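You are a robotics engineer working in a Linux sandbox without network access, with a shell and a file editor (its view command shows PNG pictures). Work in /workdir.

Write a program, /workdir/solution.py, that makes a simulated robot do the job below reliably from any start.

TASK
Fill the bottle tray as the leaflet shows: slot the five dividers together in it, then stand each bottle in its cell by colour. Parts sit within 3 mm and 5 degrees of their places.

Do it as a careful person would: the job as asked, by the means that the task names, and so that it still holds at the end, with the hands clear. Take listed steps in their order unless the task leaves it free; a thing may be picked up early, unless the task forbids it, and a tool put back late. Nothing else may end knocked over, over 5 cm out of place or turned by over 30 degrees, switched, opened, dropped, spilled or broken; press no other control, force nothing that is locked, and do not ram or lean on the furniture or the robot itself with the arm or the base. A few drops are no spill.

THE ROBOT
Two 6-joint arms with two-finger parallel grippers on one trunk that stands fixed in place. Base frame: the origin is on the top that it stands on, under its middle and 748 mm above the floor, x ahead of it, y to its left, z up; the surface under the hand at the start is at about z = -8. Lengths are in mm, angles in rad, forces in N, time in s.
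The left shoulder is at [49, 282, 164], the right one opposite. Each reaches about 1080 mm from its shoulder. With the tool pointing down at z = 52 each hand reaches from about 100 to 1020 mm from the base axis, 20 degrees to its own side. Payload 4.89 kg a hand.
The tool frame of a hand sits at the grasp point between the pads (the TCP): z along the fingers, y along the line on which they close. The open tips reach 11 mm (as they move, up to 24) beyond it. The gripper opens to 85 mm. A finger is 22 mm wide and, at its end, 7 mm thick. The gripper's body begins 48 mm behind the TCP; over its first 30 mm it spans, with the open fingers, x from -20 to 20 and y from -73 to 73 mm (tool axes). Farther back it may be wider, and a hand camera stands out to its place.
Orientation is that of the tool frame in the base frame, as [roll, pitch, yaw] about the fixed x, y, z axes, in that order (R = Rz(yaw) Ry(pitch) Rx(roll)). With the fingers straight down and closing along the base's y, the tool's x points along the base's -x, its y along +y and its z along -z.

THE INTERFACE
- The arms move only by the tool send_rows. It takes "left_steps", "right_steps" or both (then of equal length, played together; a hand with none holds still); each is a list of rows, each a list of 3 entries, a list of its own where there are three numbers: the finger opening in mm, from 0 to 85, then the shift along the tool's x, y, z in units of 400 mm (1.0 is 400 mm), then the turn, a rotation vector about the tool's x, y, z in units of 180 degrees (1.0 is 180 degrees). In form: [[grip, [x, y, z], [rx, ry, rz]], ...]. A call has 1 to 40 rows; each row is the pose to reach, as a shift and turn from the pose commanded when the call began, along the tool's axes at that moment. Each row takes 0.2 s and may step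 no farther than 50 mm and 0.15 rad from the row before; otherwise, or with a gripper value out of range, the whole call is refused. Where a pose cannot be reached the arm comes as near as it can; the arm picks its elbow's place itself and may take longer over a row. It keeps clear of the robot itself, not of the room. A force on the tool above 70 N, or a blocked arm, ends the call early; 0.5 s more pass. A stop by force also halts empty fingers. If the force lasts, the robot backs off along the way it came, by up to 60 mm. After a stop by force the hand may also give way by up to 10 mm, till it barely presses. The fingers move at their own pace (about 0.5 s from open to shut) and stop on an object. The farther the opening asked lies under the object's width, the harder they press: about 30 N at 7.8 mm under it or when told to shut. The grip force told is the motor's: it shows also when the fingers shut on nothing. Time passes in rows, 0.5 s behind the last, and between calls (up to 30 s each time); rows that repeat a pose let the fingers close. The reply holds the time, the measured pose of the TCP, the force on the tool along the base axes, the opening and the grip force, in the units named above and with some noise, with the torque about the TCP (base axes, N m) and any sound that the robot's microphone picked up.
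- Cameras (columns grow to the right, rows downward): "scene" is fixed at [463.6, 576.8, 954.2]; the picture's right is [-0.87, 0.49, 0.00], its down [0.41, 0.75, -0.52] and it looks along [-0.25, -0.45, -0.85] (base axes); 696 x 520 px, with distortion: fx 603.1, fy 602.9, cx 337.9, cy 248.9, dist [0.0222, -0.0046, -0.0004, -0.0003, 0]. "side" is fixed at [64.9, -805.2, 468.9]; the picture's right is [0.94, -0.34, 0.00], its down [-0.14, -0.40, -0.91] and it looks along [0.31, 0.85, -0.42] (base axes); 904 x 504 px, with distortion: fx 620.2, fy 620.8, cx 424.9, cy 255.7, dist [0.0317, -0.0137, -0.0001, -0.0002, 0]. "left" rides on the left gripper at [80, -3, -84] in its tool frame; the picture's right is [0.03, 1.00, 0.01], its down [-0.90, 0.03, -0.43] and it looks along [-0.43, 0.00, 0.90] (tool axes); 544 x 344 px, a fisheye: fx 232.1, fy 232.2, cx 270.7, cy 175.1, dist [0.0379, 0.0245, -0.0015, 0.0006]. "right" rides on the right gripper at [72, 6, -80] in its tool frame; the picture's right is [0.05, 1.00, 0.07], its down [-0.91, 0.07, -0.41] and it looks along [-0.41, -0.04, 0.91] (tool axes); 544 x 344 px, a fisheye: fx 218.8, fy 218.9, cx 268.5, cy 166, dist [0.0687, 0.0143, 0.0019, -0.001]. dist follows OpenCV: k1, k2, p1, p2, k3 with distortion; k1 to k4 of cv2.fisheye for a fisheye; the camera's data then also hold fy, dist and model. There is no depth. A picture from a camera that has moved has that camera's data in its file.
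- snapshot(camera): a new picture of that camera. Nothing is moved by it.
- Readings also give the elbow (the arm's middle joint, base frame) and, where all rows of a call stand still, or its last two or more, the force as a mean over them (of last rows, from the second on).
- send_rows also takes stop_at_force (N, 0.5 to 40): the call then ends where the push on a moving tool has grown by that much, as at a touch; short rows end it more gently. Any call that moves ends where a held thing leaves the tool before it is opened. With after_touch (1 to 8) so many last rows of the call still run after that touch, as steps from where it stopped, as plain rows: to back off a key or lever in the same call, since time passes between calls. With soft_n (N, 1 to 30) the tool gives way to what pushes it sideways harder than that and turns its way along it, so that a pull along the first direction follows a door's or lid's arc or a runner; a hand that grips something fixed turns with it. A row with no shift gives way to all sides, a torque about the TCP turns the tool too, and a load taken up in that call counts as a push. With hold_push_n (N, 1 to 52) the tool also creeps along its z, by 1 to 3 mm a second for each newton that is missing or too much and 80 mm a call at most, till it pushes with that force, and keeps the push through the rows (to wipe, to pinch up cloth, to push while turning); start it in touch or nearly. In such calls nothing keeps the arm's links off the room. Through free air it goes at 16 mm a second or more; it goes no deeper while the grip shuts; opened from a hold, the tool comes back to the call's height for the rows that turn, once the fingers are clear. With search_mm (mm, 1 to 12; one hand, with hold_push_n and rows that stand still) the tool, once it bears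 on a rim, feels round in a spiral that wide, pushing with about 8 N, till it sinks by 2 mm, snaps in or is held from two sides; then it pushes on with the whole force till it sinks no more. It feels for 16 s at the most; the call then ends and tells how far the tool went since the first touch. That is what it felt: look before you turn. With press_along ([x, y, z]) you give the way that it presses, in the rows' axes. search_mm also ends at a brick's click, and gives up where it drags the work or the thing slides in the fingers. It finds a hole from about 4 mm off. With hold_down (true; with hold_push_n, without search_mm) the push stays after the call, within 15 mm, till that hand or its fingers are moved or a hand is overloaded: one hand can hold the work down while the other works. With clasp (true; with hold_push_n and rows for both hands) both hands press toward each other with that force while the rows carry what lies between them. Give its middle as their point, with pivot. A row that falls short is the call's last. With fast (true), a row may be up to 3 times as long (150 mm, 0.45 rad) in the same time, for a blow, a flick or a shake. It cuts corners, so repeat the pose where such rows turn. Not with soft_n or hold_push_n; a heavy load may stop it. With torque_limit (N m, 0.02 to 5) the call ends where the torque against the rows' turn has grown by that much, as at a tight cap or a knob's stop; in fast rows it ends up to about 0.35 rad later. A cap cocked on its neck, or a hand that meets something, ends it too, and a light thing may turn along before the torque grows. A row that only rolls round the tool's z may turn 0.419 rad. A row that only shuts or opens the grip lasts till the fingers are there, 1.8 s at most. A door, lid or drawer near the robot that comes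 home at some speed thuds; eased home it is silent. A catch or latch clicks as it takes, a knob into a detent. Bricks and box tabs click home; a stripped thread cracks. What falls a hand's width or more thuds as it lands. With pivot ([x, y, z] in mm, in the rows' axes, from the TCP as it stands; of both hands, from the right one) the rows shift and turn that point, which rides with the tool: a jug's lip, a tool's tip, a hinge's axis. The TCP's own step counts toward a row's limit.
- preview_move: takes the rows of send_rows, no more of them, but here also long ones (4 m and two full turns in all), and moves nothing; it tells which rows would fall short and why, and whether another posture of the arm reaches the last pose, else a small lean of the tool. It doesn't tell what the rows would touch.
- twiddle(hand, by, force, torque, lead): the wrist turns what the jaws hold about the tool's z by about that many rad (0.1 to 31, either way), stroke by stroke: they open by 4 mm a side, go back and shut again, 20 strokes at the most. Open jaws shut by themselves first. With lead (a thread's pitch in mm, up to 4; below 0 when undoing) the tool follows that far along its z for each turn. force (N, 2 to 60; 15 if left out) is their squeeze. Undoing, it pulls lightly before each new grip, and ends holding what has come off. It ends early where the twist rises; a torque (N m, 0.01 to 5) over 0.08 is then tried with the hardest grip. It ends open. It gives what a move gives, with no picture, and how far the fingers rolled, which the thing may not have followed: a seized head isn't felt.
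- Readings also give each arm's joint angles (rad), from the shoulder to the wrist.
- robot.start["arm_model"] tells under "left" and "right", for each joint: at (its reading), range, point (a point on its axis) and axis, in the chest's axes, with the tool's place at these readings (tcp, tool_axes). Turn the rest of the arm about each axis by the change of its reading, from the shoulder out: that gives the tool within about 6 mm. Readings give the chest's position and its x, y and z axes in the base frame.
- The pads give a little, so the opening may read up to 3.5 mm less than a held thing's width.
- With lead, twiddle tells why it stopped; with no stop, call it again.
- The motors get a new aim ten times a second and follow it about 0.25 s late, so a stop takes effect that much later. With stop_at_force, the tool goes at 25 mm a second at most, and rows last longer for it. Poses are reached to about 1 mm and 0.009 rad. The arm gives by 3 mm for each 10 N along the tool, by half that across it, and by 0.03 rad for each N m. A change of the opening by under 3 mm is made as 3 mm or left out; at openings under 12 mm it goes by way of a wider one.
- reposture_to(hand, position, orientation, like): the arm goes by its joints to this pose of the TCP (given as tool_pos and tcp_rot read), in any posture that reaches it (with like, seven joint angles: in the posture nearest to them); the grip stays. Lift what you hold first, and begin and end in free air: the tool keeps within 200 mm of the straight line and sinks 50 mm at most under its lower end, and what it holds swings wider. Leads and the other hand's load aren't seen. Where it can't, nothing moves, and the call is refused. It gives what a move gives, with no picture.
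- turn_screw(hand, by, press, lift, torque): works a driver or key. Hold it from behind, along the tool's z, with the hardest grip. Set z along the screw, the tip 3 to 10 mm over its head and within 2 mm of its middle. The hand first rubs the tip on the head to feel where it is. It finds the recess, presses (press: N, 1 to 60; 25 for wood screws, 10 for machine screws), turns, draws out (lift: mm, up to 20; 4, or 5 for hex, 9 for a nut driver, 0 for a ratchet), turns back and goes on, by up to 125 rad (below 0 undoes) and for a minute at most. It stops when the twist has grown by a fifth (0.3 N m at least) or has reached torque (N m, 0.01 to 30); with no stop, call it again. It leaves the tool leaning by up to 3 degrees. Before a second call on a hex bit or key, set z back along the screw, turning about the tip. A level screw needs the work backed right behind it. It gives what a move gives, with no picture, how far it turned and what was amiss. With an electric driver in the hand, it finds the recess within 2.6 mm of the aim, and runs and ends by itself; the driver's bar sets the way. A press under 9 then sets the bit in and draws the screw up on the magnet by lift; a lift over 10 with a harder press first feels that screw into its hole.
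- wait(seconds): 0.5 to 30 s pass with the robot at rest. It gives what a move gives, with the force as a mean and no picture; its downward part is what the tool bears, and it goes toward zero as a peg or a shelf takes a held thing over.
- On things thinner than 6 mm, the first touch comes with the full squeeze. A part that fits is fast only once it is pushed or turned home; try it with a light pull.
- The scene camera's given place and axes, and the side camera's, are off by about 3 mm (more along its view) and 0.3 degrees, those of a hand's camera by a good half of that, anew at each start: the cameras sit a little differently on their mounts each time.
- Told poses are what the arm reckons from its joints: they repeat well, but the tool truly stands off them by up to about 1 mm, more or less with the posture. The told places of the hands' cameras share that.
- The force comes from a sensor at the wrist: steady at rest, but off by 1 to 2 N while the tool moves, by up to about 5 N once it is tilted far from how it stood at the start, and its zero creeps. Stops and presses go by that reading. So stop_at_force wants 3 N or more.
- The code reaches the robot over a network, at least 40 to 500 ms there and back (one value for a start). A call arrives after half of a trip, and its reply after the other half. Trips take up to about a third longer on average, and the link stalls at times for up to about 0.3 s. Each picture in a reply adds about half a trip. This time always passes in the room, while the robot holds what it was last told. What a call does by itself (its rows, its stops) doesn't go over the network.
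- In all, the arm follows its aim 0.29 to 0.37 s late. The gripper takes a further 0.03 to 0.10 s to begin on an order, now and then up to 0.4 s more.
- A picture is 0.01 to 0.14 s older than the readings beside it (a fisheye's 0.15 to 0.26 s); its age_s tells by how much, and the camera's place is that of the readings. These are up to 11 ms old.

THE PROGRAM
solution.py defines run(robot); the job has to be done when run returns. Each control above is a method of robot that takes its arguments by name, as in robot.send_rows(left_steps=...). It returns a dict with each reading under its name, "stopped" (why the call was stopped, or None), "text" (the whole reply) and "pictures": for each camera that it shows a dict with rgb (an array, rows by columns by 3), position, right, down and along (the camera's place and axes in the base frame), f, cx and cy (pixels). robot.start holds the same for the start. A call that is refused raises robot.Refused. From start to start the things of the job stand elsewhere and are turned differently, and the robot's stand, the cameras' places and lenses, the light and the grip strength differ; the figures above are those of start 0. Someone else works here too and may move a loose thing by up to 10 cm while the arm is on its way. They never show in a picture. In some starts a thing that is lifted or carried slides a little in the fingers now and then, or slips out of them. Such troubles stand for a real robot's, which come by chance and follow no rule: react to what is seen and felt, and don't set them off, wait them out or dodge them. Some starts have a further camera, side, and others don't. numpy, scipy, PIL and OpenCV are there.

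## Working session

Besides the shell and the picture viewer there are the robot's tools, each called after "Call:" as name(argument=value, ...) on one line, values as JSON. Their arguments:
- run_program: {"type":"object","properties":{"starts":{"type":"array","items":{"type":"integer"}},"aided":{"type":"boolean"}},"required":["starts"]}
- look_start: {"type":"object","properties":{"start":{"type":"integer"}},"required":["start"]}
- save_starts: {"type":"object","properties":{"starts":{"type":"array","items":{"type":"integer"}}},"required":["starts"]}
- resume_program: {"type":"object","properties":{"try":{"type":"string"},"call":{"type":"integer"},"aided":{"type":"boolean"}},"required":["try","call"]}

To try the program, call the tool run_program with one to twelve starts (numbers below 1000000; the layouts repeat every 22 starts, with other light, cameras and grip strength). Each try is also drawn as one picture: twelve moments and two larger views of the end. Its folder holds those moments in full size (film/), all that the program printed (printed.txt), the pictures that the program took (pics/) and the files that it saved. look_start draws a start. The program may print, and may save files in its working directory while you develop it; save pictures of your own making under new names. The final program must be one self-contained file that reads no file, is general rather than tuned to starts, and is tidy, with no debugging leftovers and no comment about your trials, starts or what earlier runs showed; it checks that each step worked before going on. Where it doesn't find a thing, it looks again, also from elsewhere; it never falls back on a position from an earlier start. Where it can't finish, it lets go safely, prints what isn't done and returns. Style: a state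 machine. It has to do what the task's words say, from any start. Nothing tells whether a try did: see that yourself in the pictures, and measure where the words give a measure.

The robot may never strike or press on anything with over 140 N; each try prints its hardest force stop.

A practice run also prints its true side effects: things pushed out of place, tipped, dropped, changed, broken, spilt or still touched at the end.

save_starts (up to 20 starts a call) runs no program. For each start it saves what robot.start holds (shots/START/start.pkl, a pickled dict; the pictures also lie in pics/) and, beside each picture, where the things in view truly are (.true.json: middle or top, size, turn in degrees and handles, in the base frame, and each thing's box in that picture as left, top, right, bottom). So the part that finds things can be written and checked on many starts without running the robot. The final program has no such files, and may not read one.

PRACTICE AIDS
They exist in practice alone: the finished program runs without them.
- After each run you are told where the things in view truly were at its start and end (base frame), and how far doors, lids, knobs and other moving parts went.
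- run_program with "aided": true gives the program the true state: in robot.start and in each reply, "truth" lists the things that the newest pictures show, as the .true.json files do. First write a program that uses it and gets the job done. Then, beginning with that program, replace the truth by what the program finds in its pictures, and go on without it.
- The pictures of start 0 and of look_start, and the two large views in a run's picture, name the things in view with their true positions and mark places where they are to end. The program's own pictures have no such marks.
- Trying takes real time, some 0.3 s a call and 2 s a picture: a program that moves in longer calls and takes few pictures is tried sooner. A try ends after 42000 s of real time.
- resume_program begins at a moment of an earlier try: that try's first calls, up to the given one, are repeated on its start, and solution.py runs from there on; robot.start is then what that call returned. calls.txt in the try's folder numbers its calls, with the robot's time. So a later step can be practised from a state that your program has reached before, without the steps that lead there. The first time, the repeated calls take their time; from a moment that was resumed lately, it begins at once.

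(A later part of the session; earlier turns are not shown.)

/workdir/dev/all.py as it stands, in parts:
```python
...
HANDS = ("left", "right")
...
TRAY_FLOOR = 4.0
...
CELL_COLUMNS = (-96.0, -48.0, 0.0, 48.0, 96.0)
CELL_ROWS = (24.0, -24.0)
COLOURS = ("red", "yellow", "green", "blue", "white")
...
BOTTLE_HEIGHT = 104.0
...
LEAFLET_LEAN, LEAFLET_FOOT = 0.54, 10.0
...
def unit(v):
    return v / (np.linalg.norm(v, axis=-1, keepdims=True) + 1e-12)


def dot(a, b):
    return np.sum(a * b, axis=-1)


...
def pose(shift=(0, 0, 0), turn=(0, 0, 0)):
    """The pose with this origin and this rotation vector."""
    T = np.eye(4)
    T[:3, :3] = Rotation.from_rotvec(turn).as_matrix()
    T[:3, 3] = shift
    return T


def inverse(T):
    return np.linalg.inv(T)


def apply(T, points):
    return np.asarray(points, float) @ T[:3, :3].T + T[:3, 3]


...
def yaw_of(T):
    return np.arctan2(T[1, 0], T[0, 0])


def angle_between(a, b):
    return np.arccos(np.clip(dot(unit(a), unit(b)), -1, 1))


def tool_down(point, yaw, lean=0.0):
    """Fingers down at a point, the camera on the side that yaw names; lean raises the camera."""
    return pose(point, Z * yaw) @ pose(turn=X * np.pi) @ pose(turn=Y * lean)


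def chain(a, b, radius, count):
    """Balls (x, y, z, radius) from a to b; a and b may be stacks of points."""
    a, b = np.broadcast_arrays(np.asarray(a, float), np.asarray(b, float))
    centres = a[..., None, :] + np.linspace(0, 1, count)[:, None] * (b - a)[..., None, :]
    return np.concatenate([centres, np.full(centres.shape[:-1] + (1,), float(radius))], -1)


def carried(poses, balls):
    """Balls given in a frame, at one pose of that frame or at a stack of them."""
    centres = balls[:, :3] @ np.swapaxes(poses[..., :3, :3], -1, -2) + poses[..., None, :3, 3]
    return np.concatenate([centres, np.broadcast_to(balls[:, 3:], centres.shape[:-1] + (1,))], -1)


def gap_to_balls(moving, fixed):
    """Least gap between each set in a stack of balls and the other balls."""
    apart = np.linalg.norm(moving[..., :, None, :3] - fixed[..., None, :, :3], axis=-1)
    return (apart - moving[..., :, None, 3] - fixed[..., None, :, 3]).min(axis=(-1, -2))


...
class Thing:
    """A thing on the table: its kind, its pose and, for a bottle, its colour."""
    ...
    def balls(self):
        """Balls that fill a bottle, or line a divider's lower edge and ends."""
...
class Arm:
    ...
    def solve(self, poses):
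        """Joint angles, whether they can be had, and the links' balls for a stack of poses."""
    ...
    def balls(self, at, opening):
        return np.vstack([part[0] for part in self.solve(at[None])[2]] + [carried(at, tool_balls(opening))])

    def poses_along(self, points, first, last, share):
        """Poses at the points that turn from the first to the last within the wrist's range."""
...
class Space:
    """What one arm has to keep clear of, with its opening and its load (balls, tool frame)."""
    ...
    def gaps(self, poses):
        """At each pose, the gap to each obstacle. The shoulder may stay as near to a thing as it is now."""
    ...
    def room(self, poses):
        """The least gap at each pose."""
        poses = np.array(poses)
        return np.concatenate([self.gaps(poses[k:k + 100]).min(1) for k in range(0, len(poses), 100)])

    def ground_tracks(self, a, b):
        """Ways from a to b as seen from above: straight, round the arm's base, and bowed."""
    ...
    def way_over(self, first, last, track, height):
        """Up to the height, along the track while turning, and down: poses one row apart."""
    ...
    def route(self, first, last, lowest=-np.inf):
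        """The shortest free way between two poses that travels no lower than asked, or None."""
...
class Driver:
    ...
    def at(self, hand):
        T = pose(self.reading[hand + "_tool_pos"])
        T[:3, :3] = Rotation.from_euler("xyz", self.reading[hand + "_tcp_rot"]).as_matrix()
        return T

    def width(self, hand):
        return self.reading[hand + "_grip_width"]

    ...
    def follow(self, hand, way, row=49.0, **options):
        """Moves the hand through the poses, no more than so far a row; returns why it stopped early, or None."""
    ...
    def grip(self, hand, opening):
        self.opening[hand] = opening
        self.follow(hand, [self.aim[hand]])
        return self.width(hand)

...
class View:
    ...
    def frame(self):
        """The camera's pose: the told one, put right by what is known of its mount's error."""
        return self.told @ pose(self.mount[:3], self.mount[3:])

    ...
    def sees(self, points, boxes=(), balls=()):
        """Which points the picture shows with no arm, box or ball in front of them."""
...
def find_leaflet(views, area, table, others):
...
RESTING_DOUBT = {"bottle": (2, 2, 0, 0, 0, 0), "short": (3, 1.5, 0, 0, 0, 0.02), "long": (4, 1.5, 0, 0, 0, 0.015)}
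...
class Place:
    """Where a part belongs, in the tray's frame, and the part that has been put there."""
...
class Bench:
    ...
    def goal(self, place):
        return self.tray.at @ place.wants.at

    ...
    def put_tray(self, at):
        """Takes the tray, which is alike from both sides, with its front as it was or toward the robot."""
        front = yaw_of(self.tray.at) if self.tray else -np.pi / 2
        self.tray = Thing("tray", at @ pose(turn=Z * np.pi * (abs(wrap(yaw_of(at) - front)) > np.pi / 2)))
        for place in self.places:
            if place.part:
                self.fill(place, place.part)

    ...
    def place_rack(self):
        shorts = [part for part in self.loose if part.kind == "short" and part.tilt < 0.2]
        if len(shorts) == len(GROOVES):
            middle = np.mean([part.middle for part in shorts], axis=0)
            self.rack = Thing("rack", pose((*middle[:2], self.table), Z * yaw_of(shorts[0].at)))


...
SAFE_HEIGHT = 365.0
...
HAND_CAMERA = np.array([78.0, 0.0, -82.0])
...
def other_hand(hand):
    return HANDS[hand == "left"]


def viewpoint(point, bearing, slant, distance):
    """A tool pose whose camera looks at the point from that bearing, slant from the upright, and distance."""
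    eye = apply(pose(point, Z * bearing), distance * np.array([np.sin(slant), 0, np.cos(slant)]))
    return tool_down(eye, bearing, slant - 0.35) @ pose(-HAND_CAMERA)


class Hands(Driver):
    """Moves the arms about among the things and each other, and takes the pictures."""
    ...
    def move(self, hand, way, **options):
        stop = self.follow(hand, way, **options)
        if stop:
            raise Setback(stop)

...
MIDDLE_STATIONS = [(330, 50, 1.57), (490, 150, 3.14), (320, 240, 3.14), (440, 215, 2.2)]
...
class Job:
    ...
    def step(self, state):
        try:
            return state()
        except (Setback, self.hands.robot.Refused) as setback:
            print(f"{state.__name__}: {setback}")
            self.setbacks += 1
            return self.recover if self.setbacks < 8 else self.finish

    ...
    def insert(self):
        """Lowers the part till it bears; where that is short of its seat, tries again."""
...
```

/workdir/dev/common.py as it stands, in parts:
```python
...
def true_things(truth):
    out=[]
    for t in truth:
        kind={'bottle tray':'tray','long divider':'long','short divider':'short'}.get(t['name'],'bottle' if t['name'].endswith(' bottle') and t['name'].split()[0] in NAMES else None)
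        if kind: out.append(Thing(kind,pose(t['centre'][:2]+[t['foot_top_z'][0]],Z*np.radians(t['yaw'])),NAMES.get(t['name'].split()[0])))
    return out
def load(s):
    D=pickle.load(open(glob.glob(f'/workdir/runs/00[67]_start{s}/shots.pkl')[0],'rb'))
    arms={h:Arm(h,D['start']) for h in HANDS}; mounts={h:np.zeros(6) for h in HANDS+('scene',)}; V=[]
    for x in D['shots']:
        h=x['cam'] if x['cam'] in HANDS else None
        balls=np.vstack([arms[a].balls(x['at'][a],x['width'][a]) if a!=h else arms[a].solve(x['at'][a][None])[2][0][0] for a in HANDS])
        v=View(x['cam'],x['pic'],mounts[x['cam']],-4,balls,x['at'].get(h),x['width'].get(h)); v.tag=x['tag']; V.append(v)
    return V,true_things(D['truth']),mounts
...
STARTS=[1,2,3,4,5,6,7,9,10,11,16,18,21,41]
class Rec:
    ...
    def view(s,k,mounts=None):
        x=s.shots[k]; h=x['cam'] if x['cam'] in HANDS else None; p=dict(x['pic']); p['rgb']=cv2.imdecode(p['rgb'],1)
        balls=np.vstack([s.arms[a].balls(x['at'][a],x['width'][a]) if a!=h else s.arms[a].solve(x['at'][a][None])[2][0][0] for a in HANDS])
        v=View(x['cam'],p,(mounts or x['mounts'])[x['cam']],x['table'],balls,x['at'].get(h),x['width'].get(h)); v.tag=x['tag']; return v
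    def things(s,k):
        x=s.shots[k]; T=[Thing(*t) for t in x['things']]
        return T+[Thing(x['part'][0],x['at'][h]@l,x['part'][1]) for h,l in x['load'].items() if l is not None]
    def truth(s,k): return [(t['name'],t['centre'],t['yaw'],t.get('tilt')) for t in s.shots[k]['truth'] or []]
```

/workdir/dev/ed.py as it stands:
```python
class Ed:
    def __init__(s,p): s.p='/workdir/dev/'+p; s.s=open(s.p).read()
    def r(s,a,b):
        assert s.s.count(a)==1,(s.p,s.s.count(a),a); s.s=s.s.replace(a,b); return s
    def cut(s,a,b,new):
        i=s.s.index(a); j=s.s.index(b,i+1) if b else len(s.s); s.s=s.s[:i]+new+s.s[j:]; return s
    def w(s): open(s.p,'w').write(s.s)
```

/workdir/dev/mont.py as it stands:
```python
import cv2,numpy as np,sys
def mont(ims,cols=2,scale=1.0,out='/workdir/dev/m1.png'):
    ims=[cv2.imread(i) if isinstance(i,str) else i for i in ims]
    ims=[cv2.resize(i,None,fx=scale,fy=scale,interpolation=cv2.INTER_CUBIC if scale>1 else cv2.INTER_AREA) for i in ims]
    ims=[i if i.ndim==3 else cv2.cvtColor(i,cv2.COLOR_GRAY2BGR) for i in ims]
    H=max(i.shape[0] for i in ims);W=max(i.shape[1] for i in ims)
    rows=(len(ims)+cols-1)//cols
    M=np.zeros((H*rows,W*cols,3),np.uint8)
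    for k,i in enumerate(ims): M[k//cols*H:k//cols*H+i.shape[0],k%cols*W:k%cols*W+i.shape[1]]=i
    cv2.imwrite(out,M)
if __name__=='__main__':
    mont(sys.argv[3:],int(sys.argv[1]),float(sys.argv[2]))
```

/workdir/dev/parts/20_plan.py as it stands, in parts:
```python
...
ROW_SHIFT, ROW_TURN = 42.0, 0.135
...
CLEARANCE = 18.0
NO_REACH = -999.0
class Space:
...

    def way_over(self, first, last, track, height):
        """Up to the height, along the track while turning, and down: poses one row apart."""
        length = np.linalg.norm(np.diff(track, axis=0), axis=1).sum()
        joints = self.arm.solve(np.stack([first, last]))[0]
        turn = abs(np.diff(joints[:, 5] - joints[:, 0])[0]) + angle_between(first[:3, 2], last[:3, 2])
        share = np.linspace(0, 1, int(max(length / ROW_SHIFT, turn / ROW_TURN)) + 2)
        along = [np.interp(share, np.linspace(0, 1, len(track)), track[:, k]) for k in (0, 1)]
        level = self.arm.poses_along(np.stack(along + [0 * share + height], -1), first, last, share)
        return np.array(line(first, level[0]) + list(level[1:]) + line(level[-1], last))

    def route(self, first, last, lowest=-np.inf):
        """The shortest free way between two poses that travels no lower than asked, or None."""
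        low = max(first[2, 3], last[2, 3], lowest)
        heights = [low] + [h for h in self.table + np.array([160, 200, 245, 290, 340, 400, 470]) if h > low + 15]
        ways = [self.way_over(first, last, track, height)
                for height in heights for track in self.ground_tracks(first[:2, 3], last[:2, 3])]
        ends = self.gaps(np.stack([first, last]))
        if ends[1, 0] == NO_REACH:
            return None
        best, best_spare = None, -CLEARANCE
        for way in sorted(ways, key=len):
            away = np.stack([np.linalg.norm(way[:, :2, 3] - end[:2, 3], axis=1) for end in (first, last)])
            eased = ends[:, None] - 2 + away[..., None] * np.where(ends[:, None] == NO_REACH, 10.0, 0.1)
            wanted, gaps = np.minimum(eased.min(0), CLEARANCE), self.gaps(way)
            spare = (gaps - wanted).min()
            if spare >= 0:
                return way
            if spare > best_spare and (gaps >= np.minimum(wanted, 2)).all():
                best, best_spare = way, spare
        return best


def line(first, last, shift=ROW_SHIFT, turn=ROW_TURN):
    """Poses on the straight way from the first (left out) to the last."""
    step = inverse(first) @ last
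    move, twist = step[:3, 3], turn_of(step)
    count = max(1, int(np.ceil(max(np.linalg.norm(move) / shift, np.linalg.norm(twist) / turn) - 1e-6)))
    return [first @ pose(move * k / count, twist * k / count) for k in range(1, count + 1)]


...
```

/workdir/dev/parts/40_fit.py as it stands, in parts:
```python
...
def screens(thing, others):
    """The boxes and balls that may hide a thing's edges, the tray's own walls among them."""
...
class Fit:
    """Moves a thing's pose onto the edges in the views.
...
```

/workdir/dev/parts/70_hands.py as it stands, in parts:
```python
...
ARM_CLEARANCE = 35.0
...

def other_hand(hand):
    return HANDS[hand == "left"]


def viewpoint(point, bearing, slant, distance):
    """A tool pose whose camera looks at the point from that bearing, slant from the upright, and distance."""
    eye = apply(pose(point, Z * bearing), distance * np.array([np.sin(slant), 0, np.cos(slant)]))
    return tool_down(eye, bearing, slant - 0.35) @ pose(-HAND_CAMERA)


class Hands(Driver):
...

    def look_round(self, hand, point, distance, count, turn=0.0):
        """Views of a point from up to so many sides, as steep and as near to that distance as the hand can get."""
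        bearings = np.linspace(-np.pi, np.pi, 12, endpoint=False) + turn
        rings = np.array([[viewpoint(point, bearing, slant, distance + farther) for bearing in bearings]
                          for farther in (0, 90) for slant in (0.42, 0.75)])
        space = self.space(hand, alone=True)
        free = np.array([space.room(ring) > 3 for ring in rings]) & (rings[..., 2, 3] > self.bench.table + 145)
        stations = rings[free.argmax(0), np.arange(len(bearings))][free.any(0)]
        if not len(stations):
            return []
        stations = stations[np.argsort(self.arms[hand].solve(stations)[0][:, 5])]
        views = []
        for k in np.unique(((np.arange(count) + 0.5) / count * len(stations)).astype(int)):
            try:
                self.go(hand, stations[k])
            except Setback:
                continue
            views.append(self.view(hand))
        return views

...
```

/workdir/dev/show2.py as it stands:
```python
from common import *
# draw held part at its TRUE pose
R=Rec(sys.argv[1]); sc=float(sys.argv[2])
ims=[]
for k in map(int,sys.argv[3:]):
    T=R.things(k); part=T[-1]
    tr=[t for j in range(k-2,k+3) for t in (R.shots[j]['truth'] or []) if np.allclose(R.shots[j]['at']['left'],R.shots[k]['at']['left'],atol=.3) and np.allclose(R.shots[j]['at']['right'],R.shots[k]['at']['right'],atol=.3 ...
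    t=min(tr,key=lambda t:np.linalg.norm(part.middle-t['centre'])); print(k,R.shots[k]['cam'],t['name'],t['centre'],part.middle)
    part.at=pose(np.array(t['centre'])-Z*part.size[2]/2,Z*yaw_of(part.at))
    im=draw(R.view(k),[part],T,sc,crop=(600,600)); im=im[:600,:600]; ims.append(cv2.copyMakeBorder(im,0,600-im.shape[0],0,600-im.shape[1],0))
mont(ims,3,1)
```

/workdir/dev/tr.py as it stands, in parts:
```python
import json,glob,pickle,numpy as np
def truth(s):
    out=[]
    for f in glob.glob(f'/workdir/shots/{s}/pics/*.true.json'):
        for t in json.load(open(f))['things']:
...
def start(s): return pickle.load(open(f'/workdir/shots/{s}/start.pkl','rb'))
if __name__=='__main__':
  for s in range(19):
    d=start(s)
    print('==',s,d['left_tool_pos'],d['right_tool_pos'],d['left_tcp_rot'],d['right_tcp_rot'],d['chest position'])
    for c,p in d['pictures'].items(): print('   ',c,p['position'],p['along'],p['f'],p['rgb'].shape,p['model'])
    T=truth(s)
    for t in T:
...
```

```bash
cd /workdir/dev; cat > mk_leaf.py <<'EOF'
from common import *
out={}
for s in STARTS:
    V,T,m=load(s); tray=[t for t in T if t.kind=='tray'][0]; mid=1100 if s==9 else 0
    L=find_leaflet(V[:10],np.array([(-60,mid-640),(760,mid+640)]),tray.at[2,3],T)
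    print(s,tray.at[:3,3],L and (L.at[:3,3],np.degrees(yaw_of(L.at)).round())); out[s]=L and L.at
pickle.dump(out,open('leaf.pkl','wb'))
EOF
python mk_leaf.py
cat > dry.py <<'EOF'
from common import *
import tr
LEAF=pickle.load(open('leaf.pkl','rb'))
class Fake:
    class Refused(Exception): pass
    def __init__(s,st):
        s.start=tr.start(st); s.r={k:v for k,v in s.start.items() if k!='pictures'}; s.rows=0; s.width=None
    def send_rows(s,**k):
        for h in HANDS:
            if h+'_steps' in k:
                g,sh,tu=k[h+'_steps'][-1]; T=pose(s.r[h+'_tool_pos']); T[:3,:3]=Rotation.from_euler('xyz',s.r[h+'_tcp_rot']).as_matrix()
                T=T@pose(np.array(sh)*400,np.array(tu)*np.pi); s.r[h+'_tool_pos']=T[:3,3].tolist(); s.r[h+'_tcp_rot']=Rotation.from_matrix(T[:3,:3]).as_euler('xyz').tolist()
                s.r[h+'_grip_width']=g if g>0 else s.width(); s.r['time_s']+=0.2*len(k[h+'_steps'])+0.7
        return dict(s.r,stopped=None,text='')
class Dry(Job):
    def __init__(s,st):
        f=Fake(st); super().__init__(f); f.width=lambda: s.move.grip.width; s.st=st
        s.hands.view=lambda c:None; s.bench.update=lambda *a:None; s.bench.calibrate=lambda *a:None; s.bench.track_tray=lambda *a:True; s.bench.read_leaflet=lambda *a:None
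    def survey(s):
        b=s.bench; T=true_things(tr.truth(s.st)); tray=[t for t in T if t.kind=='tray'][0]; b.table=tray.at[2,3]; b.put_tray(tray.at); b.loose=[t for t in T if t is not tray]; b.place_rack()
        L=LEAF.get(s.st); b.leaflet=Thing('leaflet',L if L is not None else pose((565,tray.at[1,3],b.table+10),-Z*np.pi/2)@pose(turn=-X*LEAFLET_LEAN))
        b.places+=[Place('bottle',pose((x,y,TRAY_FLOOR)),c) for (y,x),c in zip(itertools.product(CELL_ROWS,CELL_COLUMNS),COLOURS*2)]
        b.complete=lambda:True
        for h,sd in zip(HANDS,(1,-1)):
            x,y,yaw=MIDDLE_STATIONS[-1]; s.hands.follow(h,[tool_down((x,sd*y,SAFE_HEIGHT),sd*yaw)])
        s.focus,s.overview=b.tray.middle,[]
        return s.calibrate
    def measure(s): return True
    def check(s): return s.choose
    def inspect(s): return s.finish
    def search(s): s.searches+=1; return s.choose if s.searches<4 else s.finish
def dry(st,verbose=True):
    j=Dry(st); state=j.survey; out=[]; t0=time.time(); worst=0
    while state:
        n=state.__name__; t1=time.time(); state=j.step(state); worst=max(worst,time.time()-t1); m=j.move
        if n=='carry' and m: out.append('%s%s%s%s'%(m.part.kind[0] if m.part.kind!='long' else 'G',m.hand[0].upper(),('%d'%m.grip.cost) if m.grip.cost else '','' if m.watched else '-'))
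        if n=='recover': out.append('!!')
    print(st,' '.join(out),'t=%d cpu %.0f worst %.1f'%(j.hands.reading['time_s'],time.time()-t0,worst),flush=True); return j
if __name__=='__main__':
    for st in map(int,sys.argv[1:]) if sys.argv[1:] else list(range(19))+[41,20,21]: dry(st)
EOF
python dry.py 0 3
```

```text
1 [231. 122.   0.] (array([516.87, 116.93,  10.64]), np.float64(-90.0))
2 [290. 118.  -5.] (array([550.04, 111.28,   0.81]), np.float64(-94.0))
3 [261.   9.  -8.] (array([462.42, 218.  ,   1.06]), np.float64(-77.0))
4 [280. 155.   0.] (array([501.54, 156.77,   4.81]), np.float64(-94.0))
5 [253. -36.  -2.] (array([449.52, 126.21,   7.32]), np.float64(-69.0))
6 [299.  44.  -1.] (array([490.42,  82.6 ,  11.58]), np.float64(-97.0))
7 [ 280. -126.   -8.] (array([548.36, -53.1 ,  -1.27]), np.float64(-84.0))
9 [ 298. 1070.   -5.] (array([ 480.24, 1130.44,    1.35]), np.float64(-88.0))
10 [266. 131.  -2.] (array([510.03, 217.03,  10.02]), np.float64(-86.0))
11 [256.  18.  -8.] (array([517.34, 166.1 ,  -1.27]), np.float64(-81.0))
16 [231. 153.  -3.] (array([490.33, 137.6 ,   2.58]), np.float64(-99.0))
18 [312.  59.  -4.] (array([518.56, 152.43,  -1.5 ]), np.float64(-81.0))
21 [309.   5.  -7.] (array([518.75,  64.62,   2.13]), np.float64(-82.0))
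41 [207.  91.  -4.] (array([461.76, 147.45,   5.41]), np.float64(-83.0))
approach: there is no free way
The tray is filled.
0 GR- sL6- !! sL16- sL- sL- bR11- bR- bR- bR- bR- bR- bL- bR- bR- bR- t=404 cpu 10 worst 4.7
approach: there is no free way
approach: there is no free way
approach: there is no free way
approach: there is no free way
approach: there is no free way
approach: there is no free way
approach: there is no free way
approach: there is no free way
Not in place: short divider, short divider, short divider, short divider, red bottle, yellow bottle, green bottle, blue bottle, white bottle, red bottle, yellow bottle, green bottle, blue bottle, white bottle
3 GL- !! !! !! !! !! !! !! t=76 cpu 2 worst 0.7
```

```bash
cd /workdir/dev; cat > t1.py <<'EOF'
from dry import *
def watch(self, hand, part, poses):
        busy = np.vstack([self.balls(other_hand(hand), at) for at in poses])
        screen = self.arms[other_hand(hand)].balls(poses[0], 20.0)
        stations = np.array([self.aim[hand]] + [
            viewpoint(part.middle, bearing, slant, distance) for distance in (270, 350) for slant in (0.75, 0.95)
            for bearing in yaw_of(part.at) + np.linspace(0, 2 * np.pi, 12, endpoint=False)])
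        eyes = stations[:, :3, :3] @ HAND_CAMERA + stations[:, :3, 3]
        rays = unit(eyes - part.middle)
        facing = np.hypot(*rays[:, :2].T) if part.kind == "bottle" else np.abs(rays @ part.at[:3, 1])
        off_axis = angle_between(-rays, stations[:, :3, 2] - 0.36 * stations[:, :3, 0])
        space = self.space(hand)
        print(part.name,hand); print('room',space.room(stations)[1:].reshape(4,12).round()); print('off',off_axis[:3]); print('scr',gap_to_balls(chain(eyes, part.middle + 90 * rays, 20, 8), screen)[1:].reshape(4,12).round())
        print('busy',np.array([gap_to_balls(self.balls(hand, s), busy) for s in stations])[1:].reshape(4,12).round())
        if part.kind=='short': raise SystemExit
Hands.watch=watch
dry(1)
EOF
python t1.py
```

```text
long divider right
room [[-72. -65. -49. -48. -48. -48. -48. -48. -60. -75. -75. -82.]
 [-60. -57. -43. -39. -39. -39. -39. -39. -47. -70. -69. -50.]
 [-62. -41.  12.  25.  25.  25.  25.  14. -23. -67. -67. -68.]
 [-74. -48. -30.  -7.  24.  24.  24.  24. -14. -50. -50. -78.]]
off [0.83 0.8  0.8 ]
scr [[-23.   6.  -0. -10.  -0.  16.  10.  16.  -0. -10.  -0.   6.]
 [  4.  26.  14.   7.  14.  28.  34.  28.  14.   7.  14.  26.]
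 [-22.   9.  -0. -10.  -0.  16.  10.  16.  -0. -10.  -0.   4.]
 [  7.  26.  14.   7.  14.  28.  35.  28.  14.   7.  14.  26.]]
busy [[-65. -57. -41. -40. -40. -40. -40. -40. -52. -67. -67. -74.]
 [-69. -63. -44. -33. -33. -33. -33. -33. -41. -70. -70. -64.]
 [-54. -33.  20.  33.  33.  33.  33.  22. -15. -59. -59. -68.]
 [-68. -40.   7.  32.  32.  32.  32.  30.  -8. -44. -52. -78.]]
short divider right
room [[ -70.  -66.  -57.  -47.  -39.  -48.  -65. -999.  -75.  -82.  -80.  -68.]
 [ -59.  -54.  -45.  -35.  -26.  -35.  -63. -999.  -66.  -63.  -60.  -54.]
 [   4.    6.   14.   23.   19.  -13.  -52. -999.  -82.  -60.  -59.   -7.]
 [ -24.    7.   15.   25.   33.    2.  -26. -999.  -83.  -73.  -66.  -19.]]
off [0.95 0.8  0.8 ]
scr [[-34.  -3. -11.   0.  19.  33.  30.  33.  19.   0. -11.  -3.]
 [ -1.  10.   7.  15.  33.  48.  52.  48.  29. -10.   7.  10.]
 [-33.  -3. -11.   0.  19.  34.  31.  24.   4.   0. -11.  -3.]
 [ -1.  10.   7.  15.  33.  48.  52.  48.  30. -10.   7.  10.]]
busy [[-62. -58. -49. -39. -31. -40. -60. -78. -67. -74. -72. -60.]
 [-51. -47. -38. -28. -20. -32. -55. -80. -74. -61. -69. -58.]
 [ 12.  14.  22.  31.  27.  -5. -44. -69. -74. -52. -51.   1.]
 [ 12.  15.  23.  33.  40.   8. -21. -38. -75. -81. -58. -11.]]
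```

```bash
cd /workdir/dev; sed -i 's/bearing, slant - 0.35)/bearing, 0.35 - slant)/' parts/70_hands.py; cat > t1.py <<'EOF'
from dry import *
go=Hands.go
def go2(self,hand,goal,lowest=-np.inf,then=()):
    try: go(self,hand,goal,lowest,then)
    except Setback:
        a=self.space(hand,alone=True); b=self.space(hand)
        print('  FAIL',hand,goal[:3,3],'alone',a.route(self.aim[hand],goal) is not None,'room',a.room([goal,*then]),b.room([goal,*then]),'other',self.at(other_hand(hand))[:3,3], [gap_to_balls(self.balls(hand, at), self.balls(other_hand(hand))) for at in [goal, *then]]); raise
Hands.go=go2
for s in (0,3,5,11,18,41): dry(s)
EOF
python t1.py | uniq | cut -c1-200 | grep -v "^approach" | uniq
```

```text
  FAIL left [349.1  92.1 167.1] alone True room [82.13] [-80.73] other [342.   96.2 167.1] [np.float64(-72.72848831060978)]
  FAIL left [334.9  92.1 167.1] alone True room [80.84] [-77.12] other [342.   96.2 167.1] [np.float64(-69.11672622241649)]
  FAIL left [342.   79.8 167.1] alone True room [79.67] [-87.39] other [342.   96.2 167.1] [np.float64(-79.38774582857711)]
The tray is filled.
0 GR sL6 sR sL sL bR11 bR bR bR bR bR bL bR bR bR t=472 cpu 12 worst 5.0
  FAIL right [189.61 296.11 126.  ] alone True room [35.36  3.43] [ 1.24 -7.79] other [469.21 169.11 420.  ] [np.float64(9.242444986489062), np.float64(0.21226390213284674)]
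  FAIL right [189.61 296.11 126.  ] alone False room [35.36  3.43] [ 1.24 -7.79] other [469.21 169.11 420.  ] [np.float64(9.242444986489062), np.float64(0.21226390213284674)]
Not in place: short divider, short divider, short divider, short divider, red bottle, yellow bottle, green bottle, blue bottle, white bottle, red bottle, yellow bottle, green bottle, blue bottle, whit
3 GL !! !! !! !! !! !! !! t=84 cpu 3 worst 0.7
  FAIL right [181. 296. 132.] alone True room [39.98  3.78] [-11.43 -32.31] other [394.32  75.57 420.  ] [np.float64(-3.4273640609771547), np.float64(-24.311229524328766)]
The tray is filled.
5 GL !! sL16 sL11 sL sL bR6 bR bR bR bR bR bR bR bR bR t=515 cpu 8 worst 1.3
The tray is filled.
11 GL sR sL sL sL bR6 bR bR bR bR bR bR bR bL bR t=502 cpu 7 worst 0.7
The tray is filled.
18 GL sR sR sL sL bR bR bR bR bR bR bR bR bR bR t=489 cpu 8 worst 1.0
  FAIL right [240. 369. 114.] alone False room [30.64  3.15] [-46.53 -44.66] other [207.   82.8 171.1] [np.float64(-38.5273985959062), np.float64(-36.655365905074845)]
Not in place: long divider, short divider, short divider, short divider, short divider, red bottle, yellow bottle, green bottle, blue bottle, white bottle, red bottle, yellow bottle, green bottle, blu
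41 !! !! !! !! !! !! !! t=50 cpu 2 worst 0.7
```

```bash
cd /workdir/dev; cat > t1.py <<'EOF'
from dry import *
route=Space.route; N=[0]
def route2(self,first,last,lowest=-np.inf):
    w=route(self,first,last,lowest)
    if w is None and N[0]<1:
        N[0]+=1
        J=self.arm.solve(np.stack([first,last])); print('NOROUTE',self.arm.hand,first[:3,3],first[:3,2],last[:3,3],J[0],J[1],self.gaps(np.stack([first,last])).min(1))
        for h in (max(first[2,3],last[2,3]),240,340):
            for tr_ in self.ground_tracks(first[:2,3],last[:2,3])[:3]:
                way=self.way_over(first,last,tr_,h); g=self.gaps(way); i,j=np.unravel_index(g.argmin(),g.shape); print('   ',h,len(way),i,j,g.shape[1],g.min().round(),way[i,:3,3],self.arm.solve(way[i][None])[0][0])
    return w
Space.route=route2
for s in map(int,sys.argv[1:]): N[0]=0; dry(s)
EOF
python t1.py 0 41| cut -c1-220 | grep -v "^approach" | uniq
```

```text
NOROUTE right [342.   96.2 167.1] [ 0.   -0.07 -1.  ] [ 362.55 -234.55  420.  ] [[ 0.86  0.31  1.67  1.92  1.62  2.43]
 [ 0.16 -0.36  1.67  1.31  1.57  0.16]] [ True  True] [47.59 64.64]
    420.0 21 6 2 41 -3.0 [342.   96.2 420. ] [0.86 0.25 1.08 1.28 1.62 2.43]
    240 20 0 2 41 43.0 [342.    96.2  203.55] [0.86 0.28 1.61 1.84 1.62 2.43]
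    340 20 4 2 41 7.0 [342.   96.2 340. ] [0.86 0.23 1.32 1.5  1.62 2.43]
The tray is filled.
0 GR sL6 sR sL sL bR11 bR bR bR bR bR bL bR bR bR t=472 cpu 11 worst 4.9
NOROUTE right [ 362.55 -234.35  420.  ] [ 0.  0. -1.] [240. 369. 114.] [[ 0.16 -0.36  1.67  1.31  1.57  0.16]
 [ 1.18  0.84  0.96  1.81  1.57  0.6 ]] [ True  True] [80.   30.64]
    420.0 24 14 0 41 -999.0 [248.17 328.78 420.  ] [1.15 0.92 0.   0.92 1.57 0.57]
    420.0 25 15 0 41 -999.0 [271.27 331.71 420.  ] [1.12 0.93 0.   0.93 1.57 0.58]
    420.0 26 13 0 41 -999.0 [362.54 273.04 420.  ] [0.98 0.83 0.16 1.   1.57 0.5 ]
    240 23 22 28 41 31.0 [240. 369. 114.] [1.18 0.84 0.96 1.81 1.57 0.6 ]
    240 24 23 28 41 31.0 [240. 369. 114.] [1.18 0.84 0.96 1.81 1.57 0.6 ]
    240 25 24 28 41 31.0 [240. 369. 114.] [1.18 0.84 0.96 1.81 1.57 0.6 ]
    340 23 16 0 41 -999.0 [240. 369. 340.] [1.18 0.94 0.18 1.13 1.57 0.6 ]
    340 24 17 0 41 -999.0 [240. 369. 340.] [1.18 0.94 0.18 1.13 1.57 0.6 ]
    340 25 18 0 41 -999.0 [240. 369. 340.] [1.18 0.94 0.18 1.13 1.57 0.6 ]
Not in place: long divider, short divider, short divider, short divider, short divider, red bottle, yellow bottle, green bottle, blue bottle, white bottle, red bottle, yellow bottle, green bottle, blue bottle, white bott
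41 !! !! !! !! !! !! !! t=50 cpu 2 worst 0.7
```

```bash
cd /workdir; cat runs/010_start1/printed.txt | cut -c1-300; tail -3 runs/010_start1/calls.txt | cut -c1-200; ls runs/010_start1/film runs/010_start1/pics | head -24 | tr '\n' ' '; grep -B4 -A6 "held thing" runs/010_start1/log.txt | cut -c1-200; grep -B3 -A3 recover runs/010_start1/log.txt | cut -c1-220; du -sh runs; df -h . | tail -1
```

```text
carry: stopped in row 4 (right hand): the held thing left the tool; the commanded pose is now the measured one
The tray is filled.
440 684.3 s snapshot
441 685.5 s send_rows
442 686.7 s send_rows
runs/010_start1/film: 00_0s.png 01_59s.png 02_122s.png 03_175s.png 04_238s.png 05_318s.png 06_424s.png 07_485s.png 08_527s.png 09_562s.png 10_632s.png 11_687s.png  runs/010_start1/pics: 000_left.json 000_left.png 000_right.json 000_right.png 000_scene.json 000_scene.png 000_side.json 000_side.png 005_left.json   379  80 grasp      4.9s 
      stop right [ 233.3 -111.1  239.1] F [ 0.2 -0.2 -0.6] w 0.0 stopped in row 4 (right hand): the held  [] short -0.2
  380  80 carry      1.3s 
  383  80 recover    1.5s 
  401  80 search    13.7s table -1.7 tray err[ 0.3 -0.2 -1.7] tilt 0.0/0 0.97/973 missing [] leaflet True []
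  401  86 choose     0.0s white bottle at [ 219.9 -131.8   50.3] by right grip 0 cost 0.1 
  408  86 approach   3.9s err[ 0.3  0.8 -1.7] tilt 0.0/0 0.69/70 d[ 0.4  0.7 -0.   0.  -0.   0. ]
1.3G	runs
/dev/vda        252G  2.8G   79G   4% /
```

```bash
cd /workdir/dev; python - <<'EOF'
from ed import Ed
e=Ed('parts/20_plan.py')
e.cut('    def way_over(','def line(','''    def way_over(self, first, last, track, height):
        """Up to the height, along the track while turning, and down: poses one row apart."""
        lower, upper = np.maximum([first[2, 3], last[2, 3]], height)
        length = np.hypot(np.linalg.norm(np.diff(track, axis=0), axis=1).sum(), upper - lower)
        joints = self.arm.solve(np.stack([first, last]))[0]
        turn = abs(np.diff(joints[:, 5] - joints[:, 0])[0]) + angle_between(first[:3, 2], last[:3, 2])
        share = np.linspace(0, 1, int(max(length / ROW_SHIFT, turn / ROW_TURN)) + 2)
        along = [np.interp(share, np.linspace(0, 1, len(track)), track[:, k]) for k in (0, 1)]
        level = self.arm.poses_along(np.stack(along + [lower + share * (upper - lower)], -1), first, last, share)
        return np.array(line(first, level[0]) + list(level[1:]) + line(level[-1], last))

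    def route(self, first, last):
        """The shortest free way between two poses, if possible above the bottles' height; or None."""
        ends = self.gaps(np.stack([first, last]))
        if ends[1, 0] == NO_REACH:
            return None
        tool = carried(np.stack([first, last]), self.tool)
        depth = (np.array([first[2, 3], last[2, 3]]) - (tool[..., 2] - tool[..., 3]).min(1)).max()
        over = self.table + BOTTLE_HEIGHT + CLEARANCE + 2 + depth
        heights = [over + rise for rise in (0, 45, 100, 170, 250, -40, -90)]
        if np.linalg.norm((first - last)[:2, 3]) < 30:
            heights.insert(0, self.table)
        best, best_spare = None, -CLEARANCE
        for height in heights:
            tracks = self.ground_tracks(first[:2, 3], last[:2, 3])
            for way in sorted((self.way_over(first, last, track, height) for track in tracks), key=len):
                away = np.stack([np.linalg.norm(way[:, :2, 3] - end[:2, 3], axis=1) for end in (first, last)])
                eased = ends[:, None] - 2 + away[..., None] * np.where(ends[:, None] == NO_REACH, 10.0, 0.1)
                wanted, gaps = np.minimum(eased.min(0), CLEARANCE), self.gaps(way)
                spare = (gaps - wanted).min()
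                if spare >= 0:
                    return way
                if spare > best_spare and (gaps >= np.minimum(wanted, 2)).all():
                    best, best_spare = way, spare
        return best


''').w()
e=Ed('parts/70_hands.py')
e.cut('    def go(','    def look_round(','''    def go(self, hand, goal, then=()):
        """Takes the hand to the goal; first the other arm makes room for this way and for the poses to come."""
        way = self.space(hand, alone=True).route(self.aim[hand], goal)
        if way is not None:
            ahead = np.vstack([self.balls(hand, at) for at in [goal, *then]])
            self.make_room(other_hand(hand), ahead, np.vstack([self.balls(hand, at) for at in way[::3]]))
            way = self.space(hand).route(self.aim[hand], goal)
        if way is None or gap_to_balls(ahead, self.balls(other_hand(hand))) < 4:
            raise NoWay("there is no free way")
        self.move(hand, way)

    def make_room(self, hand, ahead, passed):
        """Parks the hand with its arm as clear as it gets of the balls where the other arm will be, or will pass."""
        def clearance(at):
            own = self.balls(hand, at)[4:]
            return sum(weight * min(gap_to_balls(own, balls), ARM_CLEARANCE) for weight, balls in ((0.75, ahead), (0.25, passed)))

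        now = clearance(self.at(hand))
        if now == ARM_CLEARANCE:
            return
        arm, space = self.arms[hand], self.space(hand)
        spots = [tool_down((*(arm.base[:2] + radius * np.array([np.cos(heading), arm.side * np.sin(heading)])), height), np.pi)
                 for height in (420, 560) for heading in (0.55, 0.8, 0.3, 1.1, 0.0, -0.4, -0.8) for radius in (355, 280, 480)]
        scores = [clearance(at) if room > 3 else now for at, room in zip(spots, space.room(spots))]
        for k in np.argsort(np.negative(scores), kind="stable")[:8]:
            way = space.route(self.aim[hand], spots[k]) if scores[k] > now else None
            if way is not None:
                self.move(hand, way)
                return

''').r('''def other_hand(hand):''','''class NoWay(Setback):
    """A hand cannot get to where it should."""


def other_hand(hand):''').r('''            except Setback:
                continue''','''            except NoWay:
                continue''').w()
EOF
sed -i 's/def route2(self,first,last,lowest=-np.inf)/def route2(self,first,last)/; s/route(self,first,last,lowest)/route(self,first,last)/' t1.py
(python dry.py 0 1 2 3 4 5 6 7 8 10 > d1.txt & python dry.py 11 12 13 14 15 16 17 18 41 20 21 > d2.txt; wait); cat d1.txt d2.txt | grep -v "is filled" | cut -c1-150 | uniq
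```

```text
0 GR sL6 sR sL sL bR11 bR bR bR bR bR bL bR bR bR t=475 cpu 5 worst 0.4
1 GL sL sL sL sL bR6 bR bR bR bR bR bR bR bR- bR t=522 cpu 7 worst 1.9
2 GL sL sL sL sL bR11 bR6 bR bR bR bR bR bR bR bL t=472 cpu 9 worst 2.7
3 GL sR sL sL sL bR6 bR bR bR bR bR bR bR bR bL t=469 cpu 4 worst 0.3
4 GL sL sL sL sL bR6 bR bR bR bR bR bL bR bR bL t=528 cpu 5 worst 0.5
approach: there is no free way
5 GL !! sL16 sL11 sL sL bR6 bR bR bR bR bR bR bR bR bR t=494 cpu 6 worst 1.3
approach: there is no free way
6 GL sL sL sL sL !! bR11 bR bR bR bR bR bR bR bR bR t=488 cpu 6 worst 0.5
7 GL sL sL sL sL bR11 bR bR bR bR bR bR bR bR bR t=503 cpu 6 worst 0.8
8 GL sL sL sL sL bR11 bR bR bR bR bR bR bR bR bL t=495 cpu 5 worst 0.6
10 GL sL sL sL sL bR bR bR bR bL bR bR bR bR bR t=510 cpu 5 worst 0.6
11 GL sR sL sL sL bR6 bR bR bR bR bR bR bR bL bR t=476 cpu 4 worst 0.3
Not in place: yellow bottle
12 GL sL sL sL sL bR bR bR bR bR bR bR bR bR t=463 cpu 6 worst 1.0
13 GL sL sL sL sL bR11 bR11 bR bR bR bR bR bR bR bR t=473 cpu 4 worst 0.5
14 GL sL sL sL sL bR bR bR bR bR bR bR bR bR bR t=498 cpu 5 worst 0.5
15 GL sL sL sL sL bR bR bR bR bR bR bR bR bR bR t=488 cpu 5 worst 0.5
16 GL sL sL6 sL sL bR6 bR bR- bR bR bR bR bR bR bR t=554 cpu 18 worst 1.9
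17 GL sL sL sL sL bR6 bR bR bR bR bR bR bR bR bR t=472 cpu 4 worst 0.5
18 GL sR sR sL sL bR bR bR bR bR bR bR bR bR bR t=474 cpu 6 worst 0.9
41 GR sL11 sR sL sL bR bR bR bR bR bR bR bR bR- bL t=491 cpu 8 worst 1.6
20 GL sL6 sL sL sL bR6 bR6 bR bR bR bR bR bR bR bR t=464 cpu 4 worst 0.3
21 GL sL sL sL sL bR6 bR bR bR bR bR bR bR bR bR t=472 cpu 5 worst 1.0
```

```bash
cd /workdir/dev; python t1.py 6 | cut -c1-220 | head -8
python - <<'EOF'
from ed import Ed
e=Ed('parts/40_fit.py')
e.r('''    support is the share of the visible edge samples that then lie on an edge, count their number.
''','''    support is the share of the visible edge samples that then lie on an edge, count their number;
    end_support is that share among the samples that tell where the thing is along its length.
''').r('''        self.support, self.count, self.spread = 0.0, 0, self.doubt[:6]
''','''        self.support = self.end_support = self.count = 0
''').r('''        step = np.zeros(len(self.state))
        for scale in''','''        step = np.zeros(len(self.state))
        weights = trust + 0.4 * trust.sum() * self.lengthwise(slopes, trust)
        for scale in''').r('* within) @ trust','* within) @ weights').r('''    def best_guess(''','''    @staticmethod
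    def lengthwise(slopes, trust):
        """Each sample's share in telling where the thing is along its length."""
        weights = trust * slopes[:, 0] ** 2
        return weights / (weights.sum() + 0.1)

    def best_guess(''').r('''            self.support = 0.0
''','''            self.support = self.end_support = 0
''').r('''        self.spread = np.sqrt(np.diag(np.linalg.inv(normal)))[:6]
        self.hits = (found > 0.035) & (np.abs(off) < 1.3)
        self.support = np.average(self.hits, weights=trust)
''','''        hits = (found > 0.035) & (np.abs(off) < 1.3)
        self.support, self.end_support = np.average(hits, weights=trust), hits @ self.lengthwise(slopes, trust)
''').w()
EOF
cat > t2.py <<'EOF'
from common import *
# approach-view refits of dividers from perturbed true poses
rng=np.random.default_rng(1)
for s in (0,1,2,4,5):
    R=Rec('010_start%d'%s)
    for k,x in enumerate(R.shots):
        if x['tag']=='approach' and x['part'][0]!='bottle':
            T=R.things(k); part=min([t for t in T if t.kind==x['part'][0]],key=lambda t:np.linalg.norm(t.middle-x['focus'])); v=R.view(k)
            tr=min([t for t in x['truth'] if 'divider' in t['name']],key=lambda t:np.linalg.norm(part.middle-t['centre'])); at=pose(np.append((tr['centre']-part.middle)[:2],0))@part.at; o=[]
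            for dx in (-15,-4,-2,0,2,4,15):
                part.at=at@pose((dx,rng.normal()*.7,0)); f=Fit(part,[v],T,RESTING_DOUBT[part.kind],Z*part.size[2],reach=6); o.append('%5.1f %.2f %.2f'%((inverse(at)@part.at)[0,3],f.support,f.end_support))
            print(s,k,part.kind[0],' |'.join(o))
EOF
python t2.py
```

```text
approach: there is no free way
NOROUTE left [399.04 315.09 420.  ] [-0. -0. -1.] [163.44 161.26 268.42] [[-0.09 -0.36  1.67  1.31  1.57 -0.09]
 [ 1.09 -0.75  2.44  2.1   2.02  0.78]] [ True  True] [77.   44.08]
    420.00000000000006 12 4 2 39 -27.0 [264.42 227.19 420.  ] [ 0.28 -0.76  1.96  1.55  1.6   0.41]
    420.00000000000006 12 4 2 39 -53.0 [274.91 194.76 420.  ] [ 0.43 -0.66  1.93  1.61  1.64  0.41]
    420.00000000000006 15 6 2 39 -75.0 [318.77 134.62 420.  ] [ 0.56 -0.46  1.86  1.74  1.69  0.43]
    240 10 5 2 39 -26.0 [251.79 218.95 325.26] [ 0.36 -0.84  2.24  1.77  1.63  0.46]
    240 10 5 2 39 -48.0 [261.25 187.85 325.26] [ 0.49 -0.73  2.21  1.85  1.67  0.46]
0 13 l -16.7 0.72 0.00 | -0.1 0.88 1.00 | -0.1 0.87 1.00 | -0.1 0.88 1.00 | -0.1 0.88 1.00 | -0.1 0.88 1.00 | 23.1 0.70 0.07
0 21 s  -6.7 0.76 0.73 | -1.3 0.80 0.89 | -1.3 0.80 0.89 | -1.3 0.80 0.89 | -1.2 0.80 0.89 | -1.2 0.80 0.89 | 15.7 0.44 0.01
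0 35 s -13.5 0.69 0.00 |  0.6 1.00 0.98 |  0.6 1.00 0.98 |  0.6 1.00 0.98 |  0.7 1.00 0.98 |  0.7 1.00 0.98 | 19.2 0.93 0.04
0 43 s  -7.4 0.85 0.01 | -0.5 0.83 0.55 | -0.5 0.83 0.55 | -0.5 0.83 0.55 | -0.4 0.84 0.65 |  0.9 0.81 0.28 | 15.3 0.55 0.55
0 51 s -16.0 0.67 0.52 |  0.9 0.94 0.78 |  0.9 0.94 0.78 |  1.0 0.94 0.78 |  1.0 0.94 0.78 |  1.0 0.94 0.78 |  7.1 0.83 0.04
1 16 l -11.5 0.78 0.00 | -0.9 0.95 0.71 | -0.9 0.95 0.71 | -0.9 0.95 0.77 | -0.9 0.95 0.71 | -0.9 0.95 0.71 | 15.5 0.77 0.00
1 24 s -16.5 0.68 0.54 | -0.5 0.90 0.84 | -0.4 0.90 0.84 | -0.4 0.90 0.84 | -0.4 0.90 0.84 | -0.4 0.90 0.84 |  4.9 0.82 0.03
1 32 s -16.1 0.65 0.54 |  0.1 0.93 0.84 |  0.1 0.93 0.84 |  0.1 0.93 0.84 |  0.1 0.93 0.84 |  0.2 0.93 0.84 |  7.8 0.82 0.03
1 40 s  -7.9 0.85 0.02 | -0.5 0.94 0.85 | -0.5 0.94 0.85 | -0.5 0.95 0.94 | -0.4 0.95 0.94 |  0.7 0.89 0.29 | 16.5 0.70 0.54
1 48 s  -4.1 0.86 0.04 |  0.5 0.94 0.84 |  0.5 0.94 0.84 |  0.5 0.94 0.84 |  0.5 0.94 0.84 |  0.5 0.94 0.84 | 16.3 0.69 0.54
2 16 l -18.1 0.70 0.02 |  0.5 0.91 0.86 |  0.5 0.91 0.86 |  0.5 0.91 0.86 |  0.5 0.91 0.86 |  0.5 0.91 0.86 | 16.3 0.74 0.00
2 24 s  -1.9 0.82 0.05 |  0.7 0.87 0.72 |  0.7 0.87 0.72 |  0.7 0.87 0.72 |  0.8 0.87 0.72 |  0.8 0.87 0.72 | 17.2 0.61 0.50
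2 32 s  -0.2 0.84 0.19 |  0.8 0.95 0.99 |  0.8 0.95 0.99 |  0.8 0.94 0.99 |  0.8 0.94 0.99 |  0.9 0.94 0.99 | 17.1 0.56 0.51
2 40 s   0.1 0.85 0.20 |  0.8 0.90 0.73 |  0.8 0.90 0.73 |  0.8 0.90 0.73 |  0.8 0.89 0.73 |  0.8 0.90 0.82 | 16.4 0.59 0.49
2 48 s  -0.9 0.87 0.18 |  0.3 0.97 0.99 |  0.3 0.97 0.99 |  0.3 0.97 0.99 |  0.3 0.97 0.99 |  0.3 0.97 0.99 | 16.4 0.60 0.35
4 16 l -12.6 0.77 0.04 | -1.0 0.96 0.64 | -1.0 0.96 0.64 | -1.0 0.96 0.64 | -1.0 0.96 0.64 | -1.0 0.96 0.64 | 17.2 0.79 0.05
4 24 s -16.2 0.57 0.54 | -0.4 0.92 0.55 | -0.3 0.92 0.55 | -0.3 0.95 0.76 | -0.3 0.95 0.76 |  3.4 0.97 0.23 | 10.4 0.83 0.01
4 32 s -15.8 0.55 0.54 |  0.2 0.92 0.64 |  0.2 0.91 0.55 |  0.2 0.91 0.55 |  0.2 0.91 0.55 |  0.2 0.91 0.55 |  9.8 0.88 0.01
4 40 s -16.2 0.85 0.00 |  0.6 0.93 0.99 |  0.6 0.93 0.99 |  0.6 0.93 0.99 |  0.7 0.93 0.99 |  0.7 0.93 0.99 | 16.6 0.56 0.54
4 48 s -11.7 0.86 0.01 |  0.2 0.87 0.55 |  0.3 0.87 0.55 |  0.3 0.87 0.55 |  0.3 0.87 0.55 |  0.3 0.87 0.55 | 15.7 0.55 0.54
5 16 l -19.7 0.74 0.01 | -0.4 0.90 0.79 | -0.4 0.90 0.79 | -0.4 0.90 0.79 | -0.4 0.90 0.79 | -0.4 0.90 0.79 | 14.8 0.72 0.00
5 30 s -14.2 0.64 0.00 | -1.7 0.89 0.97 | -1.7 0.89 0.97 | -1.7 0.89 0.97 | -1.7 0.89 0.97 | -1.7 0.89 0.97 | 21.3 0.91 0.14
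5 38 s -14.8 0.67 0.00 | -0.8 0.93 0.95 | -0.8 0.94 0.95 |  7.8 0.93 0.26 |  9.4 0.96 0.34 | 10.9 0.96 0.42 | 13.9 0.94 0.67
5 39 s -19.1 0.57 0.01 | -1.0 0.81 0.95 | -1.0 0.81 0.95 | -1.0 0.81 0.95 | -1.0 0.81 0.95 | 15.2 0.87 0.27 | 16.5 0.85 0.37
5 40 s -18.4 0.60 0.50 | -0.1 0.74 0.45 | -0.1 0.75 0.45 | -0.1 0.74 0.45 | -0.1 0.75 0.45 | -0.1 0.75 0.45 | 17.4 0.77 0.16
```

```bash
cd /workdir/dev; python - <<'EOF'
from ed import Ed
e=Ed('parts/40_fit.py')
e.r('''        rows = rows[view.sees(apply(thing.at, rows[:, :3]), *screens(thing, others))]
''','''        end_on = np.abs(dot(rows[:, 3:6], unit(rows[:, :3] - apply(inverse(thing.at), frame[:3, 3])))) > 0.93
        rows = rows[view.sees(apply(thing.at, rows[:, :3]), *screens(thing, others)) & ~end_on]
''').w()
EOF
python t2.py | cut -c1-130 | tail -12
```

```text
2 40 s  -6.8 0.80 0.02 |  0.8 0.88 0.71 |  0.8 0.91 0.90 |  0.8 0.91 0.90 |  0.8 0.92 0.99 |  0.9 0.92 0.99 | 16.4 0.70 0.57
2 48 s  -6.9 0.80 0.20 |  0.3 0.96 0.99 |  0.3 0.96 0.99 |  0.3 0.96 0.99 |  0.3 0.96 0.99 |  0.3 0.96 0.99 | 16.4 0.71 0.38
4 16 l -12.6 0.77 0.04 | -1.0 0.96 0.64 | -1.0 0.96 0.64 | -1.0 0.96 0.64 | -1.0 0.96 0.64 | -1.0 0.96 0.64 | 17.2 0.79 0.05
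4 24 s -16.2 0.89 0.55 | -0.3 0.94 0.76 | -0.3 0.94 0.76 | -0.2 0.94 0.76 | -0.2 0.94 0.76 |  3.5 0.94 0.23 | 18.3 0.82 0.00
4 32 s -15.7 0.86 0.55 |  0.3 0.86 0.55 |  0.3 0.86 0.55 |  0.3 0.86 0.55 |  0.3 0.86 0.55 |  0.3 0.86 0.55 | 14.3 0.79 0.00
4 40 s -15.0 0.82 0.00 |  0.6 1.00 0.99 |  0.6 1.00 0.99 |  0.6 1.00 0.99 |  0.7 1.00 0.99 |  0.7 1.00 0.99 | 16.6 0.88 0.55
4 48 s -14.7 0.83 0.00 |  0.2 0.89 0.54 |  0.3 0.89 0.54 |  0.3 0.89 0.54 |  0.3 0.89 0.54 |  0.3 0.89 0.54 | 15.7 0.86 0.55
5 16 l -16.4 0.73 0.00 | -0.4 0.90 0.79 | -0.4 0.90 0.79 | -0.4 0.90 0.79 | -0.4 0.90 0.79 | -0.4 0.90 0.79 | 14.8 0.72 0.00
5 30 s -15.0 0.79 0.00 | -1.7 0.94 0.98 | -1.7 0.94 0.98 | -1.7 0.94 0.98 | -1.7 0.94 0.98 |  2.5 0.93 0.98 | 15.1 0.92 0.00
5 38 s -14.3 0.75 0.00 | -0.9 0.97 0.98 | -0.9 0.97 0.98 | -0.9 0.97 0.98 | -0.9 0.97 0.98 | -0.9 0.97 0.98 | 15.0 0.94 0.00
5 39 s -18.9 0.64 0.00 | -1.1 0.88 0.98 | -1.1 0.88 0.98 | -1.1 0.88 0.98 | -1.0 0.88 0.98 | -1.0 0.88 0.98 | 13.3 0.84 0.00
5 40 s -18.4 0.69 0.50 | -0.1 0.81 0.44 | -0.1 0.81 0.44 | -0.1 0.81 0.44 | -0.0 0.81 0.44 | -0.0 0.81 0.44 | 13.5 0.72 0.00
```

```bash
cd /workdir/dev; python show2.py 010_start0 4.5 71 95 87 >/dev/null
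```

```text
(no output)
```

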